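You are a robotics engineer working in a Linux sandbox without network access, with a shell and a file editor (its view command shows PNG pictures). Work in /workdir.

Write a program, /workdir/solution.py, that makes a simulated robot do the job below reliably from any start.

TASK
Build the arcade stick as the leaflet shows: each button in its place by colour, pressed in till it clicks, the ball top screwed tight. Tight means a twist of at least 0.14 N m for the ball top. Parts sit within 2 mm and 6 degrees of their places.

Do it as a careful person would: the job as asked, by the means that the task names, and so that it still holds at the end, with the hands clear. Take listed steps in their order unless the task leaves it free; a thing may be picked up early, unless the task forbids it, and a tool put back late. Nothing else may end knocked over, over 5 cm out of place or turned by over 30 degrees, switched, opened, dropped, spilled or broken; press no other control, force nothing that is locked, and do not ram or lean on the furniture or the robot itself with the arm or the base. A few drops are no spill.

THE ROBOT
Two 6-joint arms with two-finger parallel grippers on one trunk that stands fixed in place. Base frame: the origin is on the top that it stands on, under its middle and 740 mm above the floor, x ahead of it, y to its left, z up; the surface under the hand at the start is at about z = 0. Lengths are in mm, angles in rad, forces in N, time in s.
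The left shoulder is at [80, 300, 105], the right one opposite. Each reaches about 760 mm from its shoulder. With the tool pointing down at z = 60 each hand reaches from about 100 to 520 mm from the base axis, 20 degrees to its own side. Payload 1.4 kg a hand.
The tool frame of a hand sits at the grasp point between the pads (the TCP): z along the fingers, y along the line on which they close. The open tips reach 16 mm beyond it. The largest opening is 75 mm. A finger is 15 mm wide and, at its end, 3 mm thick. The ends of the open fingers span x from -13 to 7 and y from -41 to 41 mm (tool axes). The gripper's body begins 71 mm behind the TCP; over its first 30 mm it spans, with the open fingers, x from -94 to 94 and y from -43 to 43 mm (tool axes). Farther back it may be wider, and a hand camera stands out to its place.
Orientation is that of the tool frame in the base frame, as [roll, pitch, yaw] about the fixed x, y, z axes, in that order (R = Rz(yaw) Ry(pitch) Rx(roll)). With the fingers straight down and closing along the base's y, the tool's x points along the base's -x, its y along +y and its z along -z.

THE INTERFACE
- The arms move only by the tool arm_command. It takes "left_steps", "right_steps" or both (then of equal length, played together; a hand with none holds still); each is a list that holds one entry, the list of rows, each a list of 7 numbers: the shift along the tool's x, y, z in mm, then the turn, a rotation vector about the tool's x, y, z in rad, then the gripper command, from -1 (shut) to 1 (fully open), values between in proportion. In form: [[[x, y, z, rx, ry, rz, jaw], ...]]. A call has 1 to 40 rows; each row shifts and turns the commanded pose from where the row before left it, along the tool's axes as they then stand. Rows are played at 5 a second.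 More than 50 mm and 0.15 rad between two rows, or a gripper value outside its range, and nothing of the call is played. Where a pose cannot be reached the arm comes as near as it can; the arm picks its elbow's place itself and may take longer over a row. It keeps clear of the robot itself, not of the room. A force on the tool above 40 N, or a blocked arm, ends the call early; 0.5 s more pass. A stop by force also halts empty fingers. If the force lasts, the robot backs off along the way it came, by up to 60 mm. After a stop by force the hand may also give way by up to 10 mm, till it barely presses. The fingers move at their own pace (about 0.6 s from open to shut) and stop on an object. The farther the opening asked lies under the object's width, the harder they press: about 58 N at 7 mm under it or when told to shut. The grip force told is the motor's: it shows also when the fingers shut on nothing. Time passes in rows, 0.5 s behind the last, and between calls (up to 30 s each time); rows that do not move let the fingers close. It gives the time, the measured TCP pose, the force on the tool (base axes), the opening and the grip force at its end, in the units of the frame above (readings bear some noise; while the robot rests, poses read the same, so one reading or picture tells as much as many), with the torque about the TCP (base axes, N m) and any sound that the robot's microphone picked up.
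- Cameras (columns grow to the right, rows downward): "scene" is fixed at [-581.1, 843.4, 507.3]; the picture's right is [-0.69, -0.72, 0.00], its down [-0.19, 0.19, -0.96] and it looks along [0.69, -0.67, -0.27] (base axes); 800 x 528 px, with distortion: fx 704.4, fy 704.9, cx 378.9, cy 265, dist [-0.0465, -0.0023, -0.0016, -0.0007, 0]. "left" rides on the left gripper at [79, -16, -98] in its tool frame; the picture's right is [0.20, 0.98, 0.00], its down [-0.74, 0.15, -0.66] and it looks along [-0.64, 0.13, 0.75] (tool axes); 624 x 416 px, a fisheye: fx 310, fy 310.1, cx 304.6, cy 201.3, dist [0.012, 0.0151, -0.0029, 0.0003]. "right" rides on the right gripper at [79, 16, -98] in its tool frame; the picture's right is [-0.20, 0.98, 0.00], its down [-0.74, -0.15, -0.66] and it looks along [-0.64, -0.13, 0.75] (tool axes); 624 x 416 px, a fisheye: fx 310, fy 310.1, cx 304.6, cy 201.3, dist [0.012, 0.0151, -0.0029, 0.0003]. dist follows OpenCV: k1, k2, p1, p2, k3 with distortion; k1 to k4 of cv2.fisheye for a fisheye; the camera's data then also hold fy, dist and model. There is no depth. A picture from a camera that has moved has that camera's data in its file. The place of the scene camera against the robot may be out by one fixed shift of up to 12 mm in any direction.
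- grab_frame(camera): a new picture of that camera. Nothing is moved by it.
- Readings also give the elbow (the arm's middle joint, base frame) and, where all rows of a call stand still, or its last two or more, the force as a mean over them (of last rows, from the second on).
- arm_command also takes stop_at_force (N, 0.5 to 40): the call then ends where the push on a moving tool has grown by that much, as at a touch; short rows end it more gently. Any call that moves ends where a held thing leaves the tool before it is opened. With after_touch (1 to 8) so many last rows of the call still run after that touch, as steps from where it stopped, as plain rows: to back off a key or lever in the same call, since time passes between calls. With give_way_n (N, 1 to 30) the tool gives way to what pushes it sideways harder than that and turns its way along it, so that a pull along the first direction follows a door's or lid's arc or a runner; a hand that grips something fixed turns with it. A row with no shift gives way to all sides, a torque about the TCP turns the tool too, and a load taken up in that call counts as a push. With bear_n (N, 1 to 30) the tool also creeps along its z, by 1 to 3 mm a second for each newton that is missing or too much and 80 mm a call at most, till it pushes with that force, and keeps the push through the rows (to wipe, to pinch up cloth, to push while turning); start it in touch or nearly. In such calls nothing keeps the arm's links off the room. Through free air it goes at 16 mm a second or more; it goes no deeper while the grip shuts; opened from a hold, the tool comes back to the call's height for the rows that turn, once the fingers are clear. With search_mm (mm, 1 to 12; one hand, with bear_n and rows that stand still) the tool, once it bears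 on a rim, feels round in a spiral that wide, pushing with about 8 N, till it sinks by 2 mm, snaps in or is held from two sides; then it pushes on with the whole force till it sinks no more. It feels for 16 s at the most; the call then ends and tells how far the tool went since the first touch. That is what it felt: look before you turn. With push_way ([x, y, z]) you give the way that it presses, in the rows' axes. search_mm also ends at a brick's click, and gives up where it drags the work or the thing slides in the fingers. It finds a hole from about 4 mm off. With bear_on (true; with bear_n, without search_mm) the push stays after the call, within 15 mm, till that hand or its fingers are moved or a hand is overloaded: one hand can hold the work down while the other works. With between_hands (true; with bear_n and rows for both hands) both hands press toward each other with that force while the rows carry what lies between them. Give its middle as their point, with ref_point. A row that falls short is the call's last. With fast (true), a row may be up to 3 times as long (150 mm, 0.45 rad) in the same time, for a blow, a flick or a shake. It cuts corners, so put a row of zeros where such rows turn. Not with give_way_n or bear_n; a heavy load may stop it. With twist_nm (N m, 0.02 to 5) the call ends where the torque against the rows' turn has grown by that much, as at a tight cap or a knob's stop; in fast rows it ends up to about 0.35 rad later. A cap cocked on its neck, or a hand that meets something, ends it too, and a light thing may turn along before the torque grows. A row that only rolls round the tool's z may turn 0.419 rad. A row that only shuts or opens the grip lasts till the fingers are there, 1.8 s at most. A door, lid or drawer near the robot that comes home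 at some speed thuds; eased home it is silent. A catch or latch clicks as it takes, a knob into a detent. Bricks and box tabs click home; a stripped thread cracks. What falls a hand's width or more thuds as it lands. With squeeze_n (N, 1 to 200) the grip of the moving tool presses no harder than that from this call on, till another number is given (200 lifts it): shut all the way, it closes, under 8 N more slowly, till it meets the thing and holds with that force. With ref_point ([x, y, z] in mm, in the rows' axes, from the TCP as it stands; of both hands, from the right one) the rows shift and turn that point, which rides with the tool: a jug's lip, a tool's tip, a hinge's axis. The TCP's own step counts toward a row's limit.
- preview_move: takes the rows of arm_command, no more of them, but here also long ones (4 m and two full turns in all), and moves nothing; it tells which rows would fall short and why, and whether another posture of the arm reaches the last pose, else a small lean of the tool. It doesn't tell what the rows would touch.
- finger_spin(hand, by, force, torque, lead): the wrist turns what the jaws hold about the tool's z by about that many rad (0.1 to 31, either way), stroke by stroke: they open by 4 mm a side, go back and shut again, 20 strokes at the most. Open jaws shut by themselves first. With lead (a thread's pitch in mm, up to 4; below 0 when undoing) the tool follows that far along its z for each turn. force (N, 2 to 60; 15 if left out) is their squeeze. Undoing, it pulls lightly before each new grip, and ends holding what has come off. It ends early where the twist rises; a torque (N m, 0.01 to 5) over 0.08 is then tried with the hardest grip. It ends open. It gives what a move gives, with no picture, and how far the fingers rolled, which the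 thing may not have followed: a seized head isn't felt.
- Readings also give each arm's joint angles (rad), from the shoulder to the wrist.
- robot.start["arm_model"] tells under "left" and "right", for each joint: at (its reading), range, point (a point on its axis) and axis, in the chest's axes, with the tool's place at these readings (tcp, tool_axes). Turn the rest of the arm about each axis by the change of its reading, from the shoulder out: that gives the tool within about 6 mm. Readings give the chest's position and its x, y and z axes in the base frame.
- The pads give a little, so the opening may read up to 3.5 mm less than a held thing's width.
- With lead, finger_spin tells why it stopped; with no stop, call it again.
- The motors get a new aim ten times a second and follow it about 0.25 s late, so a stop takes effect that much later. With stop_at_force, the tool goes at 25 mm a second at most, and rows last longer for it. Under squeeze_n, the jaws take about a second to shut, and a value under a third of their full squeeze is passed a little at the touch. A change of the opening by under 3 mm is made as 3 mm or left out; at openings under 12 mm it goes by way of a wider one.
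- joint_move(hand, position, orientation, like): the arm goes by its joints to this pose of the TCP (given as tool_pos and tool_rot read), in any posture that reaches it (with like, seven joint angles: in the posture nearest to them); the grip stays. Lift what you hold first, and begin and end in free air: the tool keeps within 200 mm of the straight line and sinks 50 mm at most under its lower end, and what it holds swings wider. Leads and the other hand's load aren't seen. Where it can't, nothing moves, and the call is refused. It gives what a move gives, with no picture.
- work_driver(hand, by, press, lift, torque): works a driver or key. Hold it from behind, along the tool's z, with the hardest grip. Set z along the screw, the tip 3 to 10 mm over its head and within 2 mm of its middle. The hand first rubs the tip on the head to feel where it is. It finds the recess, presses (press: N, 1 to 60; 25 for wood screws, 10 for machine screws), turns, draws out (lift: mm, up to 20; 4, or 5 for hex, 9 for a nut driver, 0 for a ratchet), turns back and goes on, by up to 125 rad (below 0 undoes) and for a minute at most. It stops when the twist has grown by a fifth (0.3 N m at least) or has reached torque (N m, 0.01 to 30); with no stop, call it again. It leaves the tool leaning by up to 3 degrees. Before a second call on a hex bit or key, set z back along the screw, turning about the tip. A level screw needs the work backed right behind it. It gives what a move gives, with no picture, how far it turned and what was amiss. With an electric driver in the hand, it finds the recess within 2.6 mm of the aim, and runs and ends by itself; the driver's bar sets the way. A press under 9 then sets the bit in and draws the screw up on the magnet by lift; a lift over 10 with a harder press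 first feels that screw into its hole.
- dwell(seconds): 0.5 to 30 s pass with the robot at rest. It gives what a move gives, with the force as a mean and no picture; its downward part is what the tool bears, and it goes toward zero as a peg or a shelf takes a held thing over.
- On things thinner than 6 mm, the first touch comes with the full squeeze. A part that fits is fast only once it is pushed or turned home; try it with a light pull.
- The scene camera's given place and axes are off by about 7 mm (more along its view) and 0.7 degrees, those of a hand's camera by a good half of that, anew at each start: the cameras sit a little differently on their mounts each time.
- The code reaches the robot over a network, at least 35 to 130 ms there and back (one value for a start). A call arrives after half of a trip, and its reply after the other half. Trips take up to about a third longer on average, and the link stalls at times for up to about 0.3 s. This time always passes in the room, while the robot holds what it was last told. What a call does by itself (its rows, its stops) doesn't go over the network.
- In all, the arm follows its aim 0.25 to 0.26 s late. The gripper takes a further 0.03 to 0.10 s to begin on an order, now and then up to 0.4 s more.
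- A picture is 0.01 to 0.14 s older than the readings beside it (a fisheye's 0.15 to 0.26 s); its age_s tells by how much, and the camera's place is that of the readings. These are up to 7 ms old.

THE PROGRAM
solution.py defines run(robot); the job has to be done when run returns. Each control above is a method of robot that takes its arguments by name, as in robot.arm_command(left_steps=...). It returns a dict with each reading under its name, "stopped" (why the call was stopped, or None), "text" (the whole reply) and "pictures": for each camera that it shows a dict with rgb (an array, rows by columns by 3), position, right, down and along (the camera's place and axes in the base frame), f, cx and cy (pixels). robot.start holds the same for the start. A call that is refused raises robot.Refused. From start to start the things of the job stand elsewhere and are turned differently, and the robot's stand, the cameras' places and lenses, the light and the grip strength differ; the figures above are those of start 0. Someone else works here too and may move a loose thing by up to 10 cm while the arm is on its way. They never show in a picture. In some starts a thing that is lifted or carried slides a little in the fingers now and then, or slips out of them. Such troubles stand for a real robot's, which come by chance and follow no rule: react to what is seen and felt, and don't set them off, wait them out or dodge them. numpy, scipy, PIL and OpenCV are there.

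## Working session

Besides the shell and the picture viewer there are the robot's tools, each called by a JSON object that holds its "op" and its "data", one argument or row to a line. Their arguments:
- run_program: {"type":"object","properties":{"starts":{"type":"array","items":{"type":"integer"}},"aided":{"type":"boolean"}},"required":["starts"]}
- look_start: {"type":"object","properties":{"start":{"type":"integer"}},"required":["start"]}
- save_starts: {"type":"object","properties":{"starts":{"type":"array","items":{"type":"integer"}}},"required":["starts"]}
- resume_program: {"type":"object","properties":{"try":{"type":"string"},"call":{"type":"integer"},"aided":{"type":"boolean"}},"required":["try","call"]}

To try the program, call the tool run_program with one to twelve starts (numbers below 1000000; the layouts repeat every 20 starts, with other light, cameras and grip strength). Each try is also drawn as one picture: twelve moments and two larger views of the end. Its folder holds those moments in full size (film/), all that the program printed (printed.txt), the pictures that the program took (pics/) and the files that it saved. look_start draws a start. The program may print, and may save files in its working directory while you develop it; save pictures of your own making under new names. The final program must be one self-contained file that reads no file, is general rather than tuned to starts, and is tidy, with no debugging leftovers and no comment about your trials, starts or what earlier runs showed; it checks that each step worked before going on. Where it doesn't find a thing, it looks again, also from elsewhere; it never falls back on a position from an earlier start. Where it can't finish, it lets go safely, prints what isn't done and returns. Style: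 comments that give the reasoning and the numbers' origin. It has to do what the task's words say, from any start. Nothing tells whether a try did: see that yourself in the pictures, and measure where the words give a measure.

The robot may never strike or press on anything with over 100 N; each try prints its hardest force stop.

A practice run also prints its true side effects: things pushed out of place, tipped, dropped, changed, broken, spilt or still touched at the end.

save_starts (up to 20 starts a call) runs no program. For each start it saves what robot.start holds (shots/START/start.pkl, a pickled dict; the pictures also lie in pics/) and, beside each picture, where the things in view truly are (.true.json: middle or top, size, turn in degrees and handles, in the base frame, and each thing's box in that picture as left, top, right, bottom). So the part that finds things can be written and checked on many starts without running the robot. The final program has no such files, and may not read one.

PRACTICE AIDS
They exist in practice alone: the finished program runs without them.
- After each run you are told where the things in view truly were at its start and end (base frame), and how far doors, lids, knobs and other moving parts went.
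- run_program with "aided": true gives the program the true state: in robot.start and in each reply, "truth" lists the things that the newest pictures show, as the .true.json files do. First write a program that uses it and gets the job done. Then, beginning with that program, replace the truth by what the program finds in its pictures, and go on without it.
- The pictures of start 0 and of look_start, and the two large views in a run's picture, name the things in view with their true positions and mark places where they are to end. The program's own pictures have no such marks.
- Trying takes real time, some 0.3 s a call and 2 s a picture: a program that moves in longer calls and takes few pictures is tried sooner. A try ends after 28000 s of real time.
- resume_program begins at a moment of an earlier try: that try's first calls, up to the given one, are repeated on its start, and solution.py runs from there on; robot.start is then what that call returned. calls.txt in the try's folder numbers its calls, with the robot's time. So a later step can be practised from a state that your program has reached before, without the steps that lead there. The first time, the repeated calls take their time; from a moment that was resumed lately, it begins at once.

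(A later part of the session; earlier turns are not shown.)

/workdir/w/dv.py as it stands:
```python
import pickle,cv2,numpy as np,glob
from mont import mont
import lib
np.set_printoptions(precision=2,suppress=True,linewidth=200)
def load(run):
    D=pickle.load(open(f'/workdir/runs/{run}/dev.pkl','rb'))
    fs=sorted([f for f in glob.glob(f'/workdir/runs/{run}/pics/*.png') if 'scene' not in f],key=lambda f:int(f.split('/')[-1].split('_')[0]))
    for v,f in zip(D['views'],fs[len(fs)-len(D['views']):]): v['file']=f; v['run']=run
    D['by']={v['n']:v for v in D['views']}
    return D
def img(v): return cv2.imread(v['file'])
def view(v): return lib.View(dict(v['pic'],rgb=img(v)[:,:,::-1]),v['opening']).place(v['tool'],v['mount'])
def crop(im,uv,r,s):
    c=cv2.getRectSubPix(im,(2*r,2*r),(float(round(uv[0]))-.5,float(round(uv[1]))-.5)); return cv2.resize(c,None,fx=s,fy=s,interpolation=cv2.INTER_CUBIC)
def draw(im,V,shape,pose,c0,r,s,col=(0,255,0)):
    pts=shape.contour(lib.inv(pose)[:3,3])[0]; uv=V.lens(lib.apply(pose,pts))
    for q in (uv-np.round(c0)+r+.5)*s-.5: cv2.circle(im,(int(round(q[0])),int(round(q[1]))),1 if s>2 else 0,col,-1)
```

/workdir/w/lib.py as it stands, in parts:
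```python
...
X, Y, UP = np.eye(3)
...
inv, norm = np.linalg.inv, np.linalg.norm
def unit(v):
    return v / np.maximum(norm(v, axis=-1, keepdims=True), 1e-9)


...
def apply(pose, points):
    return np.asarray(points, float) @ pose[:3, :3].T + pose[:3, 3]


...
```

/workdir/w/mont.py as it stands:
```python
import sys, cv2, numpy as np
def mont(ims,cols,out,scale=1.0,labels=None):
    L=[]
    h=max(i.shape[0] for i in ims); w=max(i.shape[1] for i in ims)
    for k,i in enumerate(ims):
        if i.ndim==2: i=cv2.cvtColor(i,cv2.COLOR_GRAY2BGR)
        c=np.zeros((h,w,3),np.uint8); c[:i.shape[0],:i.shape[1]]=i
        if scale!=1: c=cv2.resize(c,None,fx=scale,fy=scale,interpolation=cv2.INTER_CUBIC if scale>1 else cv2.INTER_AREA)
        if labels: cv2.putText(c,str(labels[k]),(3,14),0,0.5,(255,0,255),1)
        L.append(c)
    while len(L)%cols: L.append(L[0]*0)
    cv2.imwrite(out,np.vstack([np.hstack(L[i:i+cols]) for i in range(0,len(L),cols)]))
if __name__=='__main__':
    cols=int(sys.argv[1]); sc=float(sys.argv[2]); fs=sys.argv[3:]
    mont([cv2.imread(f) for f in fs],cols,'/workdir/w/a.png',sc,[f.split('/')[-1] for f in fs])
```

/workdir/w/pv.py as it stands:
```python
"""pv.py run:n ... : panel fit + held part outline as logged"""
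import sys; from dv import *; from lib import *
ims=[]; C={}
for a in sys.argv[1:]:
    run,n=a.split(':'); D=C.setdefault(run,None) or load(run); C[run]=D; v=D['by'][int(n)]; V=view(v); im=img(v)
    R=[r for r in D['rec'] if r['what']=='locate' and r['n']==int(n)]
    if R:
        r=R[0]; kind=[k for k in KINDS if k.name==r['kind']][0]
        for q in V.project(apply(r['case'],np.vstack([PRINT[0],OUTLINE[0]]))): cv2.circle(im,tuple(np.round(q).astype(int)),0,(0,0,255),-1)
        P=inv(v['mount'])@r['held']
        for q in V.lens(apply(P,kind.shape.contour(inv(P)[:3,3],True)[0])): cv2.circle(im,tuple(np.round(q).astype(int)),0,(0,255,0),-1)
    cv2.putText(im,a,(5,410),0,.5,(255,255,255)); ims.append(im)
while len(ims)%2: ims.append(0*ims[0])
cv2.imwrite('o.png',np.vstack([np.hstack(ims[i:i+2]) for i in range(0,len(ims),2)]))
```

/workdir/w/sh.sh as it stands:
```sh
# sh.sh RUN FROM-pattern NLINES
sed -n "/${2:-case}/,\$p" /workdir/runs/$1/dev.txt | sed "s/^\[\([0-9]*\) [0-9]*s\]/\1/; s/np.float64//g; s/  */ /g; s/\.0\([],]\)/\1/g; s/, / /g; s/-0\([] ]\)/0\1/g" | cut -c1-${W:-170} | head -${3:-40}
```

{"op": "run_program", "data": {
  "starts": [108,111,115,119,113,120,122,123,124,125,129,130],
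  "aided": true
}}

```text
start 108: the program ran to its end; ended at 640 s after 349 calls; force stops 0; side effects: none; picture: runs/019_start108/film.png
truly, at the start (base frame, mm): shaft sleeve middle [194.0, 220.0, 6.0], turned -93.0 degrees; dust washer middle [245.0, 306.0, 12.0], turned -90.0 degrees; teal button middle [430.0, 276.0, 20.0], turned -90.0 degrees; yellow button middle [370.0, -169.0, 20.0], turned -90.0 degrees; red button middle [264.0, 359.0, 20.0], turned 115.0 degrees; purple button middle [204.0, -59.0, 19.0], turned -87.0 degrees; red button middle [435.0, -104.0, 20.0], turned -90.0 degrees; purple button middle [427.0, 384.0, 20.0], turned 84.0 degrees; yellow button middle [282.0, -214.0, 20.0], turned -45.0 degrees; teal button middle [365.0, 276.0, 20.0], turned -90.0 degrees; small white button middle [370.0, 341.0, 20.0], turned -90.0 degrees; small white button middle [435.0, -169.0, 20.0], turned -90.0 degrees; ball top middle [332.0, -110.0, 21.0], turned 149.0 degrees; arcade stick case middle [350.0, 86.0, 48.0], turned -90.0 degrees; arcade kit mat middle [350.0, 86.0, 7.0], turned -90.0 degrees; arcade stick leaflet middle [612.0, 108.0, 133.0], turned -89.0 degrees
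truly, at the end (base frame, mm): shaft sleeve middle [347.0, 174.0, 69.0], turned 158.0 degrees; dust washer middle [346.0, 174.0, 57.0], turned -111.0 degrees; teal button middle [430.0, 276.0, 20.0], turned -90.0 degrees; yellow button middle [370.0, -169.0, 20.0], turned -90.0 degrees; red button middle [264.0, 359.0, 20.0], turned 115.0 degrees; purple button middle [203.0, -59.0, 19.0], turned -88.0 degrees; red button middle [435.0, -104.0, 20.0], turned -90.0 degrees; purple button middle [427.0, 384.0, 20.0], turned 84.0 degrees; yellow button middle [282.0, -214.0, 20.0], turned -45.0 degrees; teal button middle [370.0, 273.0, 20.0], turned -85.0 degrees; small white button middle [370.0, 341.0, 20.0], turned -90.0 degrees; small white button middle [435.0, -169.0, 20.0], turned -90.0 degrees; ball top middle [346.0, 174.0, 99.0], turned -106.0 degrees; microfibre cloth middle [335.0, 562.0, 15.0], its own corners [[419.0, 530.0, 9.0], [357.0, 585.0, 1.0], [215.0, 610.0, 1.0], [357.0, 459.0, 1.0]], 26% lying open; arcade stick case middle [350.0, 86.0, 48.0], turned -90.0 degrees; arcade kit mat middle [350.0, 86.0, 7.0], turned -90.0 degrees
shaft sleeve: it does not go into its place
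The arcade stick is built.

start 111: the program ran to its end; ended at 452 s after 244 calls; force stops 0; side effects: none; picture: runs/019_start111/film.png
truly, at the start (base frame, mm): shaft sleeve middle [232.0, 206.0, 17.0], turned 40.0 degrees; dust washer middle [245.0, 256.0, 12.0], turned -90.0 degrees; teal button middle [459.0, 223.0, 20.0], turned -84.0 degrees; yellow button middle [426.0, -318.0, 16.0], turned 25.0 degrees; red button middle [257.0, 308.0, 20.0], turned -8.0 degrees; purple button middle [305.0, -154.0, 20.0], turned -90.0 degrees; red button middle [471.0, -164.0, 20.0], turned -162.0 degrees; purple button middle [441.0, 309.0, 20.0], turned 13.0 degrees; yellow button middle [258.0, -248.0, 20.0], turned 70.0 degrees; teal button middle [365.0, 226.0, 20.0], turned -90.0 degrees; small white button middle [370.0, 291.0, 20.0], turned -90.0 degrees; small white button middle [454.0, -259.0, 20.0], turned -60.0 degrees; ball top middle [414.0, -163.0, 21.0], turned 129.0 degrees; microfibre cloth middle [335.0, 512.0, 15.0], its own corners [[419.0, 480.0, 9.0], [357.0, 535.0, 1.0], [215.0, 560.0, 1.0], [357.0, 409.0, 1.0]], 26% lying open; arcade stick case middle [350.0, 36.0, 48.0], turned -90.0 degrees; arcade kit mat middle [350.0, 36.0, 7.0], turned -90.0 degrees
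truly, at the end (base frame, mm): shaft sleeve middle [346.0, 124.0, 69.0], turned 60.0 degrees; dust washer middle [346.0, 124.0, 57.0], turned -69.0 degrees; teal button middle [459.0, 223.0, 20.0], turned -84.0 degrees; yellow button middle [426.0, -318.0, 16.0], turned 25.0 degrees; red button middle [257.0, 308.0, 20.0], turned -8.0 degrees; purple button middle [305.0, -154.0, 20.0], turned -90.0 degrees; red button middle [471.0, -164.0, 20.0], turned -162.0 degrees; purple button middle [441.0, 309.0, 20.0], turned 13.0 degrees; yellow button middle [258.0, -248.0, 20.0], turned 70.0 degrees; teal button middle [365.0, 226.0, 20.0], turned -90.0 degrees; small white button middle [370.0, 291.0, 20.0], turned -90.0 degrees; small white button middle [454.0, -259.0, 20.0], turned -60.0 degrees; ball top middle [346.0, 124.0, 99.0], turned 174.0 degrees; microfibre cloth middle [335.0, 512.0, 15.0], its own corners [[419.0, 480.0, 9.0], [357.0, 535.0, 1.0], [215.0, 560.0, 1.0], [357.0, 409.0, 1.0]], 26% lying open; arcade stick case middle [350.0, 36.0, 48.0], turned -90.0 degrees; arcade kit mat middle [350.0, 36.0, 7.0], turned -90.0 degrees
The arcade stick is built.

start 115: the program ran to its end; ended at 466 s after 255 calls; force stops 0; side effects: none; picture: runs/019_start115/film.png
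truly, at the start (base frame, mm): shaft sleeve middle [274.0, 277.0, 17.0], turned 73.0 degrees; dust washer middle [195.0, 306.0, 12.0], turned -90.0 degrees; teal button middle [380.0, 276.0, 20.0], turned -90.0 degrees; yellow button middle [335.0, -170.0, 20.0], turned -128.0 degrees; red button middle [185.0, 359.0, 20.0], turned -29.0 degrees; purple button middle [171.0, -41.0, 20.0], turned -86.0 degrees; red button middle [408.0, -106.0, 20.0], turned 0.0 degrees; purple button middle [410.0, 380.0, 20.0], turned -26.0 degrees; yellow button middle [234.0, -202.0, 20.0], turned -173.0 degrees; teal button middle [315.0, 276.0, 20.0], turned -90.0 degrees; small white button middle [320.0, 341.0, 20.0], turned -90.0 degrees; small white button middle [350.0, -229.0, 20.0], turned -169.0 degrees; ball top middle [320.0, -104.0, 21.0], turned -90.0 degrees; arcade stick case middle [300.0, 86.0, 48.0], turned -90.0 degrees; arcade kit mat middle [300.0, 86.0, 7.0], turned -90.0 degrees; microfibre cloth middle [285.0, 562.0, 15.0], its own corners [[369.0, 530.0, 9.0], [307.0, 585.0, 1.0], [165.0, 610.0, 1.0], [307.0, 459.0, 1.0]], 26% lying open
truly, at the end (base frame, mm): shaft sleeve middle [296.0, 175.0, 69.0], turned 57.0 degrees; dust washer middle [296.0, 174.0, 57.0], turned -58.0 degrees; teal button middle [380.0, 276.0, 20.0], turned -90.0 degrees; yellow button middle [335.0, -170.0, 20.0], turned -128.0 degrees; red button middle [185.0, 359.0, 20.0], turned -29.0 degrees; purple button middle [171.0, -41.0, 20.0], turned -86.0 degrees; red button middle [408.0, -106.0, 20.0], turned 0.0 degrees; purple button middle [410.0, 380.0, 20.0], turned -26.0 degrees; yellow button middle [234.0, -202.0, 20.0], turned -173.0 degrees; teal button middle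 [315.0, 276.0, 20.0], turned -90.0 degrees; small white button middle [320.0, 341.0, 20.0], turned -90.0 degrees; small white button middle [350.0, -229.0, 20.0], turned -169.0 degrees; ball top middle [296.0, 174.0, 99.0], turned -45.0 degrees; microfibre cloth middle [285.0, 562.0, 15.0], its own corners [[369.0, 530.0, 9.0], [307.0, 585.0, 1.0], [165.0, 610.0, 1.0], [307.0, 459.0, 1.0]], 26% lying open; arcade stick case middle [300.0, 86.0, 48.0], turned -90.0 degrees; arcade kit mat middle [300.0, 86.0, 7.0], turned -90.0 degrees
The arcade stick is built.

start 119: the program ran to its end; ended at 476 s after 250 calls; force stops 0; side effects: none; picture: runs/019_start119/film.png
truly, at the start (base frame, mm): shaft sleeve middle [237.0, 165.0, 17.0], turned -77.0 degrees; dust washer middle [245.0, 206.0, 12.0], turned -90.0 degrees; teal button middle [430.0, 176.0, 20.0], turned -90.0 degrees; yellow button middle [370.0, -269.0, 20.0], turned -90.0 degrees; red button middle [298.0, 312.0, 19.0], turned 97.0 degrees; purple button middle [222.0, -154.0, 20.0], turned 105.0 degrees; red button middle [435.0, -204.0, 20.0], turned -90.0 degrees; purple button middle [499.0, 240.0, 18.0], turned 93.0 degrees; yellow button middle [218.0, -245.0, 20.0], turned 179.0 degrees; teal button middle [365.0, 190.0, 20.0], turned -118.0 degrees; small white button middle [383.0, 285.0, 20.0], turned 142.0 degrees; small white button middle [422.0, -308.0, 20.0], turned 152.0 degrees; ball top middle [370.0, -204.0, 21.0], turned -90.0 degrees; microfibre cloth middle [335.0, 462.0, 15.0], its own corners [[419.0, 430.0, 9.0], [357.0, 485.0, 1.0], [215.0, 510.0, 1.0], [357.0, 359.0, 1.0]], 26% lying open; arcade stick case middle [350.0, -14.0, 48.0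], turned -90.0 degrees; arcade kit mat middle [350.0, -14.0, 7.0], turned -90.0 degrees
truly, at the end (base frame, mm): shaft sleeve middle [347.0, 74.0, 69.0], turned -8.0 degrees; dust washer middle [347.0, 74.0, 57.0], turned -61.0 degrees; teal button middle [430.0, 176.0, 20.0], turned -90.0 degrees; yellow button middle [370.0, -269.0, 20.0], turned -90.0 degrees; red button middle [298.0, 313.0, 19.0], turned 97.0 degrees; purple button middle [222.0, -154.0, 20.0], turned 105.0 degrees; red button middle [435.0, -204.0, 20.0], turned -90.0 degrees; purple button middle [500.0, 240.0, 18.0], turned 93.0 degrees; yellow button middle [218.0, -245.0, 20.0], turned 178.0 degrees; teal button middle [365.0, 190.0, 20.0], turned -118.0 degrees; small white button middle [383.0, 285.0, 20.0], turned 142.0 degrees; small white button middle [422.0, -308.0, 20.0], turned 152.0 degrees; ball top middle [346.0, 74.0, 99.0], turned -120.0 degrees; microfibre cloth middle [335.0, 462.0, 15.0], its own corners [[419.0, 430.0, 9.0], [357.0, 485.0, 1.0], [215.0, 510.0, 1.0], [357.0, 359.0, 1.0]], 26% lying open; arcade stick case middle [350.0, -14.0, 48.0], turned -90.0 degrees
The arcade stick is built.

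start 113: the program ran to its end; ended at 535 s after 297 calls; force stops 0; side effects: none; picture: runs/019_start113/film.png
truly, at the start (base frame, mm): shaft sleeve middle [324.0, 203.0, 17.0], turned 26.0 degrees; dust washer middle [245.0, 256.0, 12.0], turned -90.0 degrees; teal button middle [430.0, 226.0, 20.0], turned -90.0 degrees; yellow button middle [370.0, -219.0, 20.0], turned -90.0 degrees; red button middle [261.0, 331.0, 20.0], turned 11.0 degrees; purple button middle [305.0, -154.0, 20.0], turned -90.0 degrees; red button middle [435.0, -154.0, 20.0], turned -90.0 degrees; purple button middle [468.0, 304.0, 20.0], turned -100.0 degrees; yellow button middle [249.0, -248.0, 20.0], turned -90.0 degrees; teal button middle [365.0, 226.0, 20.0], turned -90.0 degrees; small white button middle [370.0, 320.0, 20.0], turned -17.0 degrees; small white button middle [421.0, -248.0, 20.0], turned 87.0 degrees; ball top middle [370.0, -154.0, 21.0], turned -90.0 degrees; microfibre cloth middle [335.0, 512.0, 15.0], its own corners [[419.0, 480.0, 9.0], [357.0, 535.0, 1.0], [215.0, 560.0, 1.0], [357.0, 409.0, 1.0]], 26% lying open; arcade stick case middle [350.0, 36.0, 48.0], turned -90.0 degrees; arcade kit mat middle [350.0, 36.0, 7.0], turned -90.0 degrees
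truly, at the end (base frame, mm): shaft sleeve middle [346.0, 125.0, 69.0], turned -88.0 degrees; dust washer middle [346.0, 125.0, 57.0], turned -36.0 degrees; teal button middle [430.0, 226.0, 20.0], turned -90.0 degrees; yellow button middle [370.0, -219.0, 20.0], turned -90.0 degrees; red button middle [261.0, 331.0, 20.0], turned 11.0 degrees; purple button middle [305.0, -154.0, 20.0], turned -90.0 degrees; red button middle [435.0, -154.0, 20.0], turned -90.0 degrees; purple button middle [468.0, 304.0, 20.0], turned -100.0 degrees; yellow button middle [249.0, -248.0, 20.0], turned -90.0 degrees; teal button middle [365.0, 226.0, 20.0], turned -90.0 degrees; small white button middle [370.0, 320.0, 20.0], turned -17.0 degrees; small white button middle [421.0, -248.0, 20.0], turned 87.0 degrees; ball top middle [346.0, 124.0, 99.0], turned -119.0 degrees; microfibre cloth middle [335.0, 512.0, 15.0], its own corners [[419.0, 480.0, 9.0], [357.0, 535.0, 1.0], [215.0, 560.0, 1.0], [357.0, 409.0, 1.0]], 26% lying open; arcade stick case middle [350.0, 36.0, 48.0], turned -90.0 degrees; arcade kit mat middle [350.0, 36.0, 7.0], turned -90.0 degrees
dust washer: the left arm stopped: stopped in row 5 (left hand): the held thing left the tool; the commanded pose is now the measured one
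The arcade stick is built.

start 120: the program ran to its end; ended at 491 s after 256 calls; force stops 0; side effects: none; picture: runs/019_start120/film.png
truly, at the start (base frame, mm): shaft sleeve middle [196.0, 156.0, 6.0], turned 91.0 degrees; dust washer middle [245.0, 206.0, 12.0], turned -90.0 degrees; teal button middle [497.0, 108.0, 19.0], turned -38.0 degrees; yellow button middle [379.0, -302.0, 20.0], turned 8.0 degrees; red button middle [320.0, 256.0, 20.0], turned 73.0 degrees; purple button middle [305.0, -204.0, 20.0], turned -90.0 degrees; red button middle [451.0, -229.0, 20.0], turned -147.0 degrees; purple button middle [488.0, 242.0, 20.0], turned 60.0 degrees; yellow button middle [240.0, -348.0, 18.0], turned -6.0 degrees; teal button middle [403.0, 187.0, 20.0], turned 64.0 degrees; small white button middle [388.0, 244.0, 20.0], turned -18.0 degrees; small white button middle [547.0, -372.0, 16.0], turned -42.0 degrees; ball top middle [370.0, -204.0, 21.0], turned -90.0 degrees; microfibre cloth middle [335.0, 462.0, 15.0], its own corners [[419.0, 430.0, 9.0], [357.0, 485.0, 1.0], [215.0, 510.0, 1.0], [357.0, 359.0, 1.0]], 26% lying open; arcade stick case middle [350.0, -14.0, 48.0], turned -90.0 degrees; arcade kit mat middle [350.0, -14.0, 7.0], turned -90.0 degrees
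truly, at the end (base frame, mm): shaft sleeve middle [347.0, 74.0, 69.0], turned -145.0 degrees; dust washer middle [347.0, 74.0, 57.0], turned -47.0 degrees; teal button middle [498.0, 108.0, 19.0], turned -39.0 degrees; yellow button middle [379.0, -302.0, 20.0], turned 8.0 degrees; red button middle [320.0, 256.0, 20.0], turned 73.0 degrees; purple button middle [305.0, -204.0, 20.0], turned -90.0 degrees; red button middle [451.0, -229.0, 20.0], turned -147.0 degrees; purple button middle [488.0, 242.0, 20.0], turned 60.0 degrees; yellow button middle [240.0, -348.0, 18.0], turned -6.0 degrees; teal button middle [403.0, 187.0, 20.0], turned 64.0 degrees; small white button middle [388.0, 244.0, 20.0], turned -18.0 degrees; small white button middle [547.0, -372.0, 16.0], turned -42.0 degrees; ball top middle [347.0, 74.0, 99.0], turned -150.0 degrees; microfibre cloth middle [335.0, 462.0, 15.0], its own corners [[419.0, 430.0, 9.0], [357.0, 485.0, 1.0], [215.0, 510.0, 1.0], [357.0, 359.0, 1.0]], 26% lying open; arcade stick case middle [350.0, -14.0, 48.0], turned -90.0 degrees; arcade kit mat middle [350.0, -14.0, 7.0], turned -90.0 degrees
The arcade stick is built.

start 122: the program ran to its end; ended at 466 s after 250 calls; force stops 0; side effects: none; picture: runs/019_start122/film.png
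truly, at the start (base frame, mm): shaft sleeve middle [390.0, 286.0, 17.0], turned -42.0 degrees; dust washer middle [245.0, 206.0, 12.0], turned -90.0 degrees; teal button middle [476.0, 186.0, 20.0], turned 40.0 degrees; yellow button middle [357.0, -311.0, 20.0], turned -76.0 degrees; red button middle [304.0, 314.0, 18.0], turned 28.0 degrees; purple button middle [313.0, -204.0, 20.0], turned -94.0 degrees; red button middle [428.0, -222.0, 20.0], turned -112.0 degrees; purple button middle [486.0, 274.0, 20.0], turned -99.0 degrees; yellow button middle [228.0, -301.0, 20.0], turned -146.0 degrees; teal button middle [345.0, 187.0, 20.0], turned 47.0 degrees; small white button middle [370.0, 241.0, 20.0], turned -90.0 degrees; small white button middle [447.0, -292.0, 20.0], turned 114.0 degrees; ball top middle [370.0, -204.0, 21.0], turned -90.0 degrees; microfibre cloth middle [335.0, 462.0, 15.0], its own corners [[419.0, 430.0, 9.0], [357.0, 485.0, 1.0], [215.0, 510.0, 1.0], [357.0, 359.0, 1.0]], 26% lying open; arcade stick case middle [350.0, -14.0, 48.0], turned -90.0 degrees; arcade kit mat middle [350.0, -14.0, 7.0], turned -90.0 degrees
truly, at the end (base frame, mm): shaft sleeve middle [346.0, 75.0, 69.0], turned -52.0 degrees; dust washer middle [346.0, 75.0, 57.0], turned -59.0 degrees; teal button middle [476.0, 186.0, 20.0], turned 40.0 degrees; yellow button middle [357.0, -311.0, 20.0], turned -76.0 degrees; red button middle [304.0, 315.0, 18.0], turned 28.0 degrees; purple button middle [313.0, -204.0, 20.0], turned -94.0 degrees; red button middle [428.0, -222.0, 20.0], turned -112.0 degrees; purple button middle [486.0, 274.0, 20.0], turned -99.0 degrees; yellow button middle [228.0, -301.0, 20.0], turned -146.0 degrees; teal button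 middle [345.0, 187.0, 20.0], turned 47.0 degrees; small white button middle [370.0, 241.0, 20.0], turned -90.0 degrees; small white button middle [447.0, -292.0, 20.0], turned 114.0 degrees; ball top middle [346.0, 74.0, 99.0], turned -60.0 degrees; microfibre cloth middle [335.0, 462.0, 15.0], its own corners [[419.0, 430.0, 9.0], [357.0, 485.0, 1.0], [215.0, 510.0, 1.0], [357.0, 359.0, 1.0]], 26% lying open; arcade stick case middle [350.0, -14.0, 48.0], turned -90.0 degrees
The arcade stick is built.

start 123: the program ran to its end; ended at 519 s after 276 calls; force stops 0; side effects: none; picture: runs/019_start123/film.png
truly, at the start (base frame, mm): shaft sleeve middle [268.0, 123.0, 17.0], turned -63.0 degrees; dust washer middle [195.0, 156.0, 12.0], turned -90.0 degrees; teal button middle [415.0, 122.0, 20.0], turned 44.0 degrees; yellow button middle [320.0, -319.0, 20.0], turned -90.0 degrees; red button middle [257.0, 273.0, 16.0], turned -3.0 degrees; purple button middle [152.0, -222.0, 18.0], turned -131.0 degrees; red button middle [385.0, -254.0, 20.0], turned -90.0 degrees; purple button middle [427.0, 189.0, 20.0], turned -28.0 degrees; yellow button middle [226.0, -331.0, 20.0], turned -57.0 degrees; teal button middle [315.0, 126.0, 20.0], turned -90.0 degrees; small white button middle [329.0, 210.0, 20.0], turned -23.0 degrees; small white button middle [396.0, -327.0, 20.0], turned 16.0 degrees; ball top middle [320.0, -254.0, 21.0], turned -90.0 degrees; microfibre cloth middle [285.0, 412.0, 15.0], its own corners [[369.0, 380.0, 9.0], [307.0, 435.0, 1.0], [165.0, 460.0, 1.0], [307.0, 309.0, 1.0]], 26% lying open; arcade stick case middle [300.0, -64.0, 48.0], turned -90.0 degrees; arcade stick leaflet middle [562.0,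 -69.0, 133.0], turned -90.0 degrees
truly, at the end (base frame, mm): shaft sleeve middle [297.0, 24.0, 69.0], turned -97.0 degrees; dust washer middle [297.0, 24.0, 57.0], turned -45.0 degrees; teal button middle [415.0, 122.0, 20.0], turned 44.0 degrees; yellow button middle [320.0, -319.0, 20.0], turned -90.0 degrees; red button middle [257.0, 273.0, 16.0], turned -3.0 degrees; purple button middle [151.0, -222.0, 18.0], turned -132.0 degrees; red button middle [385.0, -254.0, 20.0], turned -90.0 degrees; purple button middle [427.0, 189.0, 20.0], turned -28.0 degrees; yellow button middle [226.0, -331.0, 20.0], turned -57.0 degrees; teal button middle [315.0, 126.0, 20.0], turned -90.0 degrees; small white button middle [329.0, 210.0, 20.0], turned -23.0 degrees; small white button middle [396.0, -327.0, 20.0], turned 16.0 degrees; ball top middle [296.0, 24.0, 99.0], turned -120.0 degrees; microfibre cloth middle [285.0, 412.0, 15.0], its own corners [[369.0, 380.0, 9.0], [307.0, 435.0, 1.0], [165.0, 460.0, 1.0], [307.0, 309.0, 1.0]], 26% lying open; arcade stick case middle [300.0, -64.0, 48.0], turned -90.0 degrees; arcade kit mat middle [300.0, -64.0, 7.0], turned -90.0 degrees
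The arcade stick is built.

start 124: the program ran to its end; ended at 482 s after 260 calls; force stops 0; side effects: none; picture: runs/019_start124/film.png
truly, at the start (base frame, mm): shaft sleeve middle [416.0, 415.0, 13.0], turned -123.0 degrees; dust washer middle [195.0, 306.0, 12.0], turned -90.0 degrees; teal button middle [437.0, 256.0, 20.0], turned 62.0 degrees; yellow button middle [321.0, -302.0, 16.0], turned 136.0 degrees; red button middle [248.0, 321.0, 20.0], turned -4.0 degrees; purple button middle [255.0, -104.0, 20.0], turned -90.0 degrees; red button middle [385.0, -104.0, 20.0], turned -90.0 degrees; purple button middle [432.0, 330.0, 20.0], turned 153.0 degrees; yellow button middle [185.0, -145.0, 20.0], turned 50.0 degrees; teal button middle [315.0, 276.0, 20.0], turned -90.0 degrees; small white button middle [332.0, 324.0, 20.0], turned 178.0 degrees; small white button middle [414.0, -291.0, 16.0], turned -141.0 degrees; ball top middle [320.0, -104.0, 21.0], turned -90.0 degrees; arcade stick case middle [300.0, 86.0, 48.0], turned -90.0 degrees; arcade stick leaflet middle [581.0, 117.0, 133.0], turned -91.0 degrees; arcade kit mat middle [300.0, 86.0, 7.0], turned -90.0 degrees
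truly, at the end (base frame, mm): shaft sleeve middle [296.0, 174.0, 69.0], turned -166.0 degrees; dust washer middle [296.0, 174.0, 57.0], turned -63.0 degrees; teal button middle [437.0, 256.0, 20.0], turned 62.0 degrees; yellow button middle [321.0, -302.0, 16.0], turned 136.0 degrees; red button middle [248.0, 321.0, 20.0], turned -4.0 degrees; purple button middle [255.0, -104.0, 20.0], turned -90.0 degrees; red button middle [385.0, -104.0, 20.0], turned -90.0 degrees; purple button middle [432.0, 330.0, 20.0], turned 153.0 degrees; yellow button middle [185.0, -145.0, 20.0], turned 50.0 degrees; teal button middle [315.0, 276.0, 20.0], turned -90.0 degrees; small white button middle [332.0, 324.0, 20.0], turned 178.0 degrees; small white button middle [414.0, -291.0, 16.0], turned -141.0 degrees; ball top middle [296.0, 174.0, 99.0], turned -29.0 degrees; microfibre cloth middle [285.0, 562.0, 15.0], its own corners [[369.0, 530.0, 9.0], [307.0, 585.0, 1.0], [165.0, 610.0, 1.0], [307.0, 459.0, 1.0]], 26% lying open; arcade stick case middle [300.0, 86.0, 48.0], turned -90.0 degrees; arcade kit mat middle [300.0, 86.0, 7.0], turned -90.0 degrees
The arcade stick is built.

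start 125: the program ran to its end; ended at 450 s after 246 calls; force stops 0; side effects: none; picture: runs/019_start125/film.png
truly, at the start (base frame, mm): shaft sleeve middle [232.0, 248.0, 17.0], turned 60.0 degrees; dust washer middle [245.0, 306.0, 12.0], turned -90.0 degrees; teal button middle [430.0, 276.0, 20.0], turned -90.0 degrees; yellow button middle [401.0, -232.0, 20.0], turned 174.0 degrees; red button middle [335.0, 354.0, 20.0], turned -63.0 degrees; purple button middle [305.0, -104.0, 20.0], turned -90.0 degrees; red button middle [435.0, -104.0, 20.0], turned -90.0 degrees; purple button middle [483.0, 367.0, 20.0], turned 64.0 degrees; yellow button middle [277.0, -201.0, 20.0], turned 87.0 degrees; teal button middle [350.0, 287.0, 20.0], turned -30.0 degrees; small white button middle [405.0, 387.0, 20.0], turned -95.0 degrees; small white button middle [523.0, -219.0, 16.0], turned 6.0 degrees; ball top middle [370.0, -104.0, 21.0], turned -90.0 degrees; arcade stick case middle [350.0, 86.0, 48.0], turned -90.0 degrees; arcade stick leaflet middle [624.0, 179.0, 133.0], turned -89.0 degrees; arcade kit mat middle [350.0, 86.0, 7.0], turned -90.0 degrees
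truly, at the end (base frame, mm): shaft sleeve middle [346.0, 175.0, 69.0], turned 100.0 degrees; dust washer middle [346.0, 174.0, 57.0], turned -120.0 degrees; teal button middle [430.0, 276.0, 20.0], turned -90.0 degrees; yellow button middle [401.0, -232.0, 20.0], turned 174.0 degrees; red button middle [335.0, 354.0, 20.0], turned -63.0 degrees; red button middle [435.0, -104.0, 20.0], turned -90.0 degrees; purple button middle [483.0, 367.0, 20.0], turned 64.0 degrees; yellow button middle [277.0, -201.0, 20.0], turned 87.0 degrees; teal button middle [350.0, 287.0, 20.0], turned -30.0 degrees; small white button middle [405.0, 387.0, 20.0], turned -95.0 degrees; small white button middle [523.0, -219.0, 16.0], turned 6.0 degrees; ball top middle [346.0, 174.0, 99.0], turned -45.0 degrees; microfibre cloth middle [335.0, 562.0, 15.0], its own corners [[419.0, 530.0, 9.0], [357.0, 585.0, 1.0], [215.0, 610.0, 1.0], [357.0, 459.0, 1.0]], 26% lying open; arcade stick case middle [350.0, 86.0, 48.0], turned -90.0 degrees; arcade stick leaflet middle [624.0, 179.0, 133.0], turned -89.0 degrees; arcade kit mat middle [350.0, 86.0, 7.0], turned -90.0 degrees
The arcade stick is built.

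start 129: the program ran to its end; ended at 519 s after 276 calls; force stops 0; side effects: none; picture: runs/019_start129/film.png
truly, at the start (base frame, mm): shaft sleeve middle [390.0, 291.0, 17.0], turned 90.0 degrees; dust washer middle [245.0, 206.0, 12.0], turned -90.0 degrees; teal button middle [430.0, 176.0, 20.0], turned -90.0 degrees; yellow button middle [405.0, -343.0, 18.0], turned 119.0 degrees; red button middle [313.0, 261.0, 20.0], turned 172.0 degrees; purple button middle [305.0, -204.0, 20.0], turned -90.0 degrees; red button middle [435.0, -204.0, 20.0], turned -90.0 degrees; purple button middle [500.0, 231.0, 18.0], turned -137.0 degrees; yellow button middle [314.0, -379.0, 16.0], turned 162.0 degrees; teal button middle [365.0, 176.0, 20.0], turned -90.0 degrees; small white button middle [370.0, 241.0, 20.0], turned -90.0 degrees; small white button middle [432.0, -286.0, 20.0], turned 127.0 degrees; ball top middle [370.0, -204.0, 21.0], turned -90.0 degrees; microfibre cloth middle [335.0, 462.0, 15.0], its own corners [[419.0, 430.0, 9.0], [357.0, 485.0, 1.0], [215.0, 510.0, 1.0], [357.0, 359.0, 1.0]], 26% lying open; arcade stick case middle [350.0, -14.0, 48.0], turned -90.0 degrees; arcade kit mat middle [350.0, -14.0, 7.0], turned -90.0 degrees
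truly, at the end (base frame, mm): shaft sleeve middle [346.0, 74.0, 69.0], turned 73.0 degrees; dust washer middle [346.0, 74.0, 57.0], turned -100.0 degrees; teal button middle [430.0, 176.0, 20.0], turned -90.0 degrees; yellow button middle [405.0, -344.0, 18.0], turned 118.0 degrees; red button middle [313.0, 261.0, 20.0], turned 172.0 degrees; purple button middle [305.0, -204.0, 20.0], turned -90.0 degrees; red button middle [435.0, -204.0, 20.0], turned -90.0 degrees; purple button middle [501.0, 231.0, 18.0], turned -136.0 degrees; yellow button middle [314.0, -379.0, 16.0], turned 162.0 degrees; teal button middle [365.0, 176.0, 20.0], turned -90.0 degrees; small white button middle [370.0, 241.0, 20.0], turned -90.0 degrees; small white button middle [432.0, -286.0, 20.0], turned 127.0 degrees; ball top middle [346.0, 74.0, 99.0], turned -119.0 degrees; microfibre cloth middle [335.0, 462.0, 15.0], its own corners [[419.0, 430.0, 9.0], [357.0, 485.0, 1.0], [215.0, 510.0, 1.0], [357.0, 359.0, 1.0]], 26% lying open; arcade stick case middle [350.0, -14.0, 48.0], turned -90.0 degrees; arcade kit mat middle [350.0, -14.0, 7.0], turned -90.0 degrees
dust washer: the left arm stopped: stopped in row 4 (left hand): the held thing left the tool; the commanded pose is now the measured one
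The arcade stick is built.

start 130: the program ran to its end; ended at 621 s after 351 calls; force stops 0; side effects: none; picture: runs/019_start130/film.png
truly, at the start (base frame, mm): shaft sleeve middle [196.0, 152.0, 6.0], turned 86.0 degrees; dust washer middle [245.0, 206.0, 12.0], turned -90.0 degrees; teal button middle [465.0, 166.0, 20.0], turned 50.0 degrees; yellow button middle [373.0, -312.0, 20.0], turned -143.0 degrees; red button middle [283.0, 290.0, 20.0], turned 87.0 degrees; purple button middle [305.0, -204.0, 20.0], turned -90.0 degrees; red button middle [496.0, -233.0, 19.0], turned 144.0 degrees; purple button middle [504.0, 247.0, 18.0], turned -21.0 degrees; yellow button middle [241.0, -320.0, 20.0], turned -107.0 degrees; teal button middle [385.0, 175.0, 20.0], turned 84.0 degrees; small white button middle [385.0, 266.0, 20.0], turned 168.0 degrees; small white button middle [456.0, -364.0, 13.0], turned -85.0 degrees; ball top middle [370.0, -204.0, 21.0], turned -90.0 degrees; microfibre cloth middle [335.0, 462.0, 15.0], its own corners [[419.0, 430.0, 9.0], [357.0, 485.0, 1.0], [215.0, 510.0, 1.0], [357.0, 359.0, 1.0]], 26% lying open; arcade stick case middle [350.0, -14.0, 48.0], turned -90.0 degrees; arcade kit mat middle [350.0, -14.0, 7.0], turned -90.0 degrees
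truly, at the end (base frame, mm): shaft sleeve middle [347.0, 74.0, 69.0], turned 105.0 degrees; dust washer middle [346.0, 74.0, 57.0], turned -97.0 degrees; teal button middle [465.0, 166.0, 20.0], turned 50.0 degrees; yellow button middle [373.0, -312.0, 20.0], turned -143.0 degrees; red button middle [283.0, 290.0, 20.0], turned 87.0 degrees; purple button middle [305.0, -204.0, 20.0], turned -90.0 degrees; red button middle [497.0, -233.0, 19.0], turned 144.0 degrees; purple button middle [505.0, 247.0, 18.0], turned -22.0 degrees; yellow button middle [241.0, -320.0, 20.0], turned -107.0 degrees; teal button middle [385.0, 175.0, 20.0], turned 84.0 degrees; small white button middle [385.0, 266.0, 20.0], turned 168.0 degrees; small white button middle [456.0, -364.0, 13.0], turned -85.0 degrees; ball top middle [346.0, 74.0, 99.0], turned -135.0 degrees; microfibre cloth middle [335.0, 462.0, 15.0], its own corners [[419.0, 430.0, 9.0], [357.0, 485.0, 1.0], [215.0, 510.0, 1.0], [357.0, 359.0, 1.0]], 26% lying open; arcade stick case middle [350.0, -14.0, 48.0], turned -90.0 degrees
ball top: the ball has left the shaft
ball top: the ball has left the shaft
ball top: the ball has left the shaft
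The arcade stick is built.
```

```bash
cd /workdir; for r in runs/019_*; do echo -n "$r wo=$(grep -c ' wo ' $r/dev.txt) "; awk '/=====/{if(n)printf "%s:%d ",n,c; n=$4; c=0} / loc /{c++} END{printf "%s:%d\n",n,c}' $r/dev.txt; done; W=125 sh w/sh.sh 019_start108 "= shaft" 42
```

```text
runs/019_start108 wo=7 shaft:33 dust:3 ball:7
runs/019_start111 wo=7 shaft:3 dust:3 ball:3
runs/019_start113 wo=7 shaft:2 dust:3 ball:16
runs/019_start115 wo=7 shaft:5 dust:4 ball:5
runs/019_start119 wo=7 shaft:4 dust:3 ball:3
runs/019_start120 wo=7 shaft:3 dust:3 ball:9
runs/019_start122 wo=7 shaft:3 dust:4 ball:3
runs/019_start123 wo=7 shaft:2 dust:3 ball:20
runs/019_start124 wo=7 shaft:6 dust:5 ball:4
runs/019_start125 wo=7 shaft:2 dust:4 ball:5
runs/019_start129 wo=7 shaft:4 dust:3 ball:5
runs/019_start130 wo=7 shaft:6 dust:3 ball:17
59 ===== shaft sleeve None t 108.6
60 travel L [198 216 48] pitch 0.08 roll 0.00 j6 0.3 slack 0.48
62 meas dust v62 d215 True 1.50 [259 303 12] tilt 0/0 err [0.6 1.3 0.1]
62 meas shaft v62 d163 True 1.78 [207 217 6] tilt 90/90 err [0.3 1 0]
62 travel L [197 218 47] pitch 0.28 roll 0.00 j6 0.4 slack 0.57
64 meas shaft v64 d159 True 1.75 [206 217 6] tilt 90/90 err [0 0.9 0]
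66 meas shaft v66 d139 True 1.61 [205 216 6] tilt 92/90 err [-1.2 0.3 -0.2]
69 grip 11.7 moved [0 0.1 -1.3] 0.74 [-7.4 0.1 13.3] [0.97 0 -0.23] F [-1.2 0.9 -0.9]
69 insert
69 travel L [355 180 125] pitch -1.34 roll 0.00 j6 1.9 slack 0.20
71 loc 0.63 foot [-2.5 0.4 9.9] slid [0 0 0.6] tilt 1/3 err [-1.5 0 -1.5] Fz -0.6
73 loc 0.54 foot [-0.8 0 7.4] slid [0 -0.1 1.3] tilt 0/3 err [-0.8 0 0] Fz -1.0
75 loc 0.52 foot [0.1 0.7 5] slid [0 0 1.2] tilt 0/3 err [-1.1 -0.1 -0.3] Fz 0.2
78 loc 0.57 foot [0.7 2.6 1.4] slid [-0.1 -0.1 1.1] tilt 4/7 err [-1.1 0.4 0] Fz 12.3
81 loc 0.50 foot [-1.6 0 0.7] slid [0 0 -0.2] tilt 0/3 err [-2.5 0.2 -2.6] Fz 0.5
83 loc 0.42 foot [0.4 0.7 5.9] slid [0 0 -0.4] tilt 0/3 err [-2.7 0.5 -2.5] Fz 1.3
85 loc 0.54 foot [0.6 -0.2 4.5] slid [0 0 -0.4] tilt 0/3 err [-2.3 0.6 -2.8] Fz -0.3
88 loc 0.50 foot [-0.4 1.5 -2.2] slid [0 0 -0.3] tilt 3/6 err [-2.3 0.3 -2.5] Fz 8.2
91 loc 0.39 foot [1.8 -0.1 7.5] slid [0 0 0.3] tilt 0/3 err [-1.4 -0.3 -0.9] Fz 0.2
93 loc 0.37 foot [-1.4 -0.5 4] slid [0 -0.1 -0.1] tilt 0/3 err [-1.2 0.5 -1.3] Fz 1.7
96 loc 0.46 foot [0.1 -0.6 -2.6] slid [0 0 0.3] tilt 3/6 err [-0.9 0.6 -1] Fz 10.3
99 loc 0.54 foot [-1 0.3 5.7] slid [0 0 0.4] tilt 0/3 err [-1 0.3 -0.7] Fz 0.8
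101 loc 0.43 foot [0.6 -1.5 4.3] slid [0 0 0] tilt 0/3 err [-1.1 -0.1 0] Fz -1.5
103 loc 0.43 foot [2.4 1.5 5.8] slid [0 0 0.1] tilt 0/3 err [-1.1 0.3 -0.5] Fz 0.4
105 loc 0.46 foot [1.6 -1.3 3.8] slid [0 0 0.4] tilt 0/3 err [-1.1 0.4 -0.6] Fz -0.5
107 loc 0.43 foot [1.5 -0.2 5.4] slid [0 0 0.1] tilt 0/3 err [-0.7 -0.6 0] Fz -0.6
110 loc 0.36 foot [2 0.3 -5.2] slid [0 0 0.7] tilt 2/6 err [-0.8 0.1 0.5] Fz 6.7
113 loc 0.48 foot [2.4 0.1 6.8] slid [0 0 0.4] tilt 0/4 err [-0.8 -0.1 0.4] Fz -0.5
115 loc 0.41 foot [0.3 -2.1 4] slid [0 -0.1 0] tilt 0/4 err [-0.2 0.1 0.6] Fz 0.0
118 loc 0.48 foot [0.8 0.5 1.3] slid [0 0 0] tilt 4/8 err [-0.5 0.1 0.9] Fz 13.1
121 loc 0.48 foot [-0.4 -1.9 3] slid [0 0 0] tilt 0/4 err [0 0.1 -0.3] Fz 0.3
123 loc 0.55 foot [-0.6 2.9 4.8] slid [0 -0.1 0] tilt 0/4 err [-0.4 -0.3 0.5] Fz -0.6
125 loc 0.48 foot [-0.4 1.7 5.6] slid [0 -0.1 -0.2] tilt 0/4 err [0 -0.5 0.2] Fz 1.1
128 loc 0.39 foot [1.8 0.9 -3.6] slid [0 0 0.1] tilt 2/6 err [-0.8 0.6 0.1] Fz 8.1
131 loc 0.52 foot [0.2 1.7 5.8] slid [0 -0.1 -0.1] tilt 0/4 err [-1.2 0 0.4] Fz 0.1
133 loc 0.48 foot [-3.2 0.4 5.2] slid [0 0 -0.1] tilt 0/4 err [-1 0.8 -0.1] Fz -0.2
135 loc 0.54 foot [-3.2 -1.1 1] slid [0 0 -0.1] tilt 1/5 err [-1.4 0.5 0.6] Fz 6.6
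138 loc 0.41 foot [-3.3 -1.3 5.1] slid [0 0 -0.2] tilt 0/4 err [-0.8 0 -0.2] Fz 0.1
140 loc 0.36 foot [4.1 0.3 4.7] slid [0 0 0.2] tilt 0/4 err [-1.1 0.6 0.4] Fz -0.5
143 loc 0.34 foot [2.3 0.5 -4.8] slid [0 0 0.5] tilt 2/7 err [-0.5 0.3 0.9] Fz 7.5
145 TROUBLE in insert it does not go into its place
145 recover
```

```bash
cd /workdir && W=125 sh w/sh.sh 019_start130 "= ball" 48
```

```text
111 ===== ball top None t 202.2
111 meas ball v37 d340 True 1.82 [381 -201 21] tilt 3/0 err [0.2 0.4 -0.1]
112 travel R [381 -204 55] pitch 0.40 roll 0.00 j6 1.4 slack 0.50
114 meas ball v114 d146 True 1.67 [381 -203 21] tilt 1/0 err [-1.5 0.5 0]
116 meas ball v116 d128 True 1.59 [380 -202 21] tilt 2/0 err [-0.9 1 0]
119 grip 32.9 moved [0.3 0.3 0.7] 0.91 [-1.5 0.3 3.2] [-0.39 0 -0.92] F [0.4 -0.2 -1.3]
119 insert
119 travel R [356 75 122] pitch 0.40 roll -0.00 j6 -0.1 slack 0.40
121 loc 0.75 foot [-0.6 1.7 8.1] slid [0.3 0 -0.2] tilt 0/0 err [-1.9 0.3 0.5] Fz 2.0
123 loc 0.72 foot [-0.6 -0.5 6.3] slid [0.2 0 -0.2] tilt 0/0 err [-1.4 0.1 -0.4] Fz 0.6
125 loc 0.73 foot [0.4 0 5.6] slid [0.3 0 -0.2] tilt 0/0 err [-1 0.1 -0.1] Fz 0.9
127 loc 0.77 foot [0.9 -1.1 -0.6] slid [0.3 0 -0.2] tilt 1/1 err [-1.5 -0.4 -0.2] Fz 6.9
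128 loc 0.80 foot [0.9 -1.1 -0.6] slid [0.3 0 -0.3] tilt 1/1 err [-1.4 -0.4 -0.3] Fz 6.9
131 loc 0.75 foot [0 -0.5 4.9] slid [0.2 0 -0.1] tilt 0/0 err [-2.1 0.3 0.2] Fz -1.1
133 loc 0.78 foot [0.1 0.6 4.8] slid [0.2 0 -0.1] tilt 0/0 err [-1.3 0.7 0.1] Fz -0.9
135 loc 0.80 foot [-0.2 -1.1 4.6] slid [0.3 0 -0.1] tilt 0/0 err [-1.5 0.3 -0.1] Fz -0.5
137 loc 0.77 foot [0.3 -0.4 4.8] slid [0.3 0 -0.1] tilt 0/0 err [-1.9 0.3 0.2] Fz 0.1
139 loc 0.75 foot [0.4 -0.3 -0.7] slid [0.2 0 -0.1] tilt 1/1 err [-1.9 0.3 -0.3] Fz 6.7
140 loc 0.78 foot [0.4 -0.3 -0.7] slid [0.3 0 -0.2] tilt 1/1 err [-1.9 0.3 -0.4] Fz 6.7
143 loc 0.74 foot [-0.9 -0.2 4.6] slid [0.2 0 -0.1] tilt 0/0 err [-1.6 0.5 0] Fz 0.7
145 loc 0.73 foot [0.6 0.8 6.2] slid [0.3 0 -0.1] tilt 0/0 err [-1.6 0.1 -0.4] Fz 0.0
147 loc 0.79 foot [-2.4 -0.4 3.1] slid [0.3 0 -0.1] tilt 0/0 err [-1.6 0.2 0.4] Fz -0.2
149 loc 0.76 foot [-2.2 0.9 5.3] slid [0.3 0 -0.1] tilt 0/0 err [-1.5 0.2 -0.4] Fz -1.1
151 loc 0.75 foot [-2.2 -0.1 5.8] slid [0.3 0 -0.1] tilt 0/0 err [-1.5 0.6 0.2] Fz -0.1
153 loc 0.74 foot [-1.6 0.2 -3.5] slid [0.3 0 -0.1] tilt 0/0 err [-1.5 0.2 -0.1] Fz 3.6
154 screw
155 travel L [355 79 125] pitch 0.20 roll 0.00 j6 0.2 slack 0.30
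157 ball 48.3 1.0 [-4. 88. 49.] Mz 
189 ball 46.7 0.91 [-4. 88. 47.] Mz 4 7 7 2 4 7
220 ball 44.9 0.97 [-4. 88. 45.] Mz 2 7 4 5 5 -1
251 ball 43.3 0.98 [-4. 88. 44.] Mz 7 7 5 2 8 7
270 > arm_command {'twist_nm': 0.2} [343.1 79.4 102.3] F [-1.1 1.6 1.1] M [-0.04 0.06 -0.12] w 33.6 31.1 ['stopped in row 4 (
272 ball None 0.26 [-4. 88. 43.] Mz 4 6 16 -12!@-130
272 TROUBLE in screw the ball has left the shaft
272 recover
285 travel L [353 82 129] pitch 0.30 roll 0.00 j6 0.2 slack 0.43
287 ball 42.4 0.99 [-4. 88. 43.] Mz 
287 in_place True [-4. 88. 43.]
287 screw
287 travel L [356 79 125] pitch 0.20 roll 0.00 j6 0.2 slack 0.30
289 ball 42.3 0.99 [-4. 88. 43.] Mz 
294 > arm_command {'twist_nm': 0.2} [343.7 79.3 101.6] F [0.5 0.3 -0.5] M [0.08 0.06 -0.2] w 33.4 30.8 ['stopped in row 4 (le
296 ball None 0.35 [-4. 88. 43.] Mz -20!@-131
296 TROUBLE in screw the ball has left the shaft
296 recover
309 travel L [352 81 129] pitch 0.30 roll 0.00 j6 0.2 slack 0.43
311 ball 42.4 0.98 [-4. 88. 43.] Mz 
311 in_place True [-4. 88. 43.]
```

```bash
cd /workdir/w && python3 pv.py 019_start130:251 019_start130:272 && cat > t3.py <<'E'
from dv import *; from lib import *
import os,sys
def ax(T): a=unit(np.r_[-T[:2,0],0]); return np.array([a,np.cross(UP,a),UP])
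kind=sys.argv[1]
for run in sorted(r for r in os.listdir('../runs') if r[:3] in sys.argv[2:]):
    D=load(run); E=[];M=[]
    for r in D['rec']:
        if kind in r['kind'] and r['true'] is not None:
            v=D['by'][r['n']]; T=v['tool']
            if r['what']=='locate': E.append(ax(T)@(r['part'][:3,3]-r['true'])); p=np.arcsin(-T[2,0]); h=v['h']
            elif norm(T[:3,3]-r['pose'][:3,3])<50: M.append(ax(T)@(apply(inv(r['case']),r['pose'][:3,3])-r['true']))
    if E: print(run,h[0],f'{p:.2f}',len(E),np.median(E,0),'meas',M[-1])
E
python3 t3.py ball 018 019; grep -h -A1 "  insert" ../runs/019_start1[23]0/dev.txt | grep travel | cut -c1-90
```

```text
018_start101 r 0.29 11 [-0.91  0.18 -0.54] meas [-2.    0.23 -0.81]
018_start106 l 0.30 9 [ 0.2  -0.3  -0.75] meas [-1.2  -0.81 -0.84]
018_start108 l 0.30 19 [-1.17 -0.25  0.42] meas [ 0.   -0.78 -2.  ]
018_start111 r 0.50 4 [-1.23  0.04 -0.47] meas [-2.41  0.19 -0.61]
018_start112 l 0.30 13 [-1.23 -0.26  0.02] meas [ 0.53  0.16 -0.98]
018_start113 r 0.50 7 [ 0.62 -0.13 -1.46] meas [-2.35  1.09 -0.96]
018_start115 l 0.20 3 [-0.56 -0.39  0.19] meas [-1.75 -0.09 -1.92]
018_start116 r 0.41 6 [-0.79  0.36 -0.51] meas [-1.77  0.11  0.02]
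018_start117 r 0.50 4 [ 0.6   0.21 -1.41] meas [-0.63  0.39 -0.61]
018_start118 r 0.50 6 [-1.14 -0.16 -0.46] meas [-2.66 -0.17 -0.25]
018_start119 r 0.40 6 [-0.78  0.1  -0.48] meas [-1.35  0.77 -2.24]
019_start108 l 0.31 7 [-0.41 -0.57 -0.7 ] meas [ 1.25  0.16 -1.01]
019_start111 r 0.50 3 [-0.85  0.44 -0.39] meas [-1.96  1.19 -0.1 ]
019_start113 r 0.51 16 [-1.76  0.35 -0.12] meas [-0.58  0.89 -0.32]
019_start115 l 0.20 5 [-0.42  0.07 -0.41] meas [ 0.08  0.62 -0.39]
019_start119 r 0.40 3 [-1.    0.13 -0.35] meas [-1.51  0.9   0.04]
019_start120 r 0.31 9 [-1.14  0.25 -0.14] meas [-0.98  1.12 -0.08]
019_start122 r 0.39 3 [-0.91 -0.01 -0.88] meas [-2.53  0.08 -0.17]
019_start123 r 0.30 20 [-1.14  0.24 -0.18] meas [-0.98  0.71  0.17]
019_start124 l 0.20 4 [-0.13 -0.04 -0.48] meas [-0.25  1.82 -0.22]
019_start125 l 0.30 5 [-0.27 -0.25 -0.69] meas [ 0.02 -0.02 -0.67]
019_start129 r 0.30 5 [-1.06  0.03 -0.16] meas [-0.63  0.86  0.06]
019_start130 r 0.40 17 [-1.53  0.26 -0.07] meas [-0.85  1.04 -0.04]
[67 153s]  travel L [349.0, 80.0, 122.0] pitch -0.78 roll -0.00 j6 1.2 slack 0.17
[86 189s]  travel L [338.0, 71.0, 108.0] pitch 0.41 roll -0.02 j6 1.0 slack 0.53
[111 243s]  travel R [342.0, 70.0, 122.0] pitch 0.30 roll 0.00 j6 -0.1 slack 0.28
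[69 158s]  travel L [360.0, 87.0, 124.0] pitch -1.10 roll -0.00 j6 1.4 slack 0.38
[94 207s]  travel L [352.0, 80.0, 109.0] pitch 0.59 roll 0.00 j6 0.2 slack 0.90
[119 256s]  travel R [356.0, 75.0, 122.0] pitch 0.40 roll -0.00 j6 -0.1 slack 0.40
```

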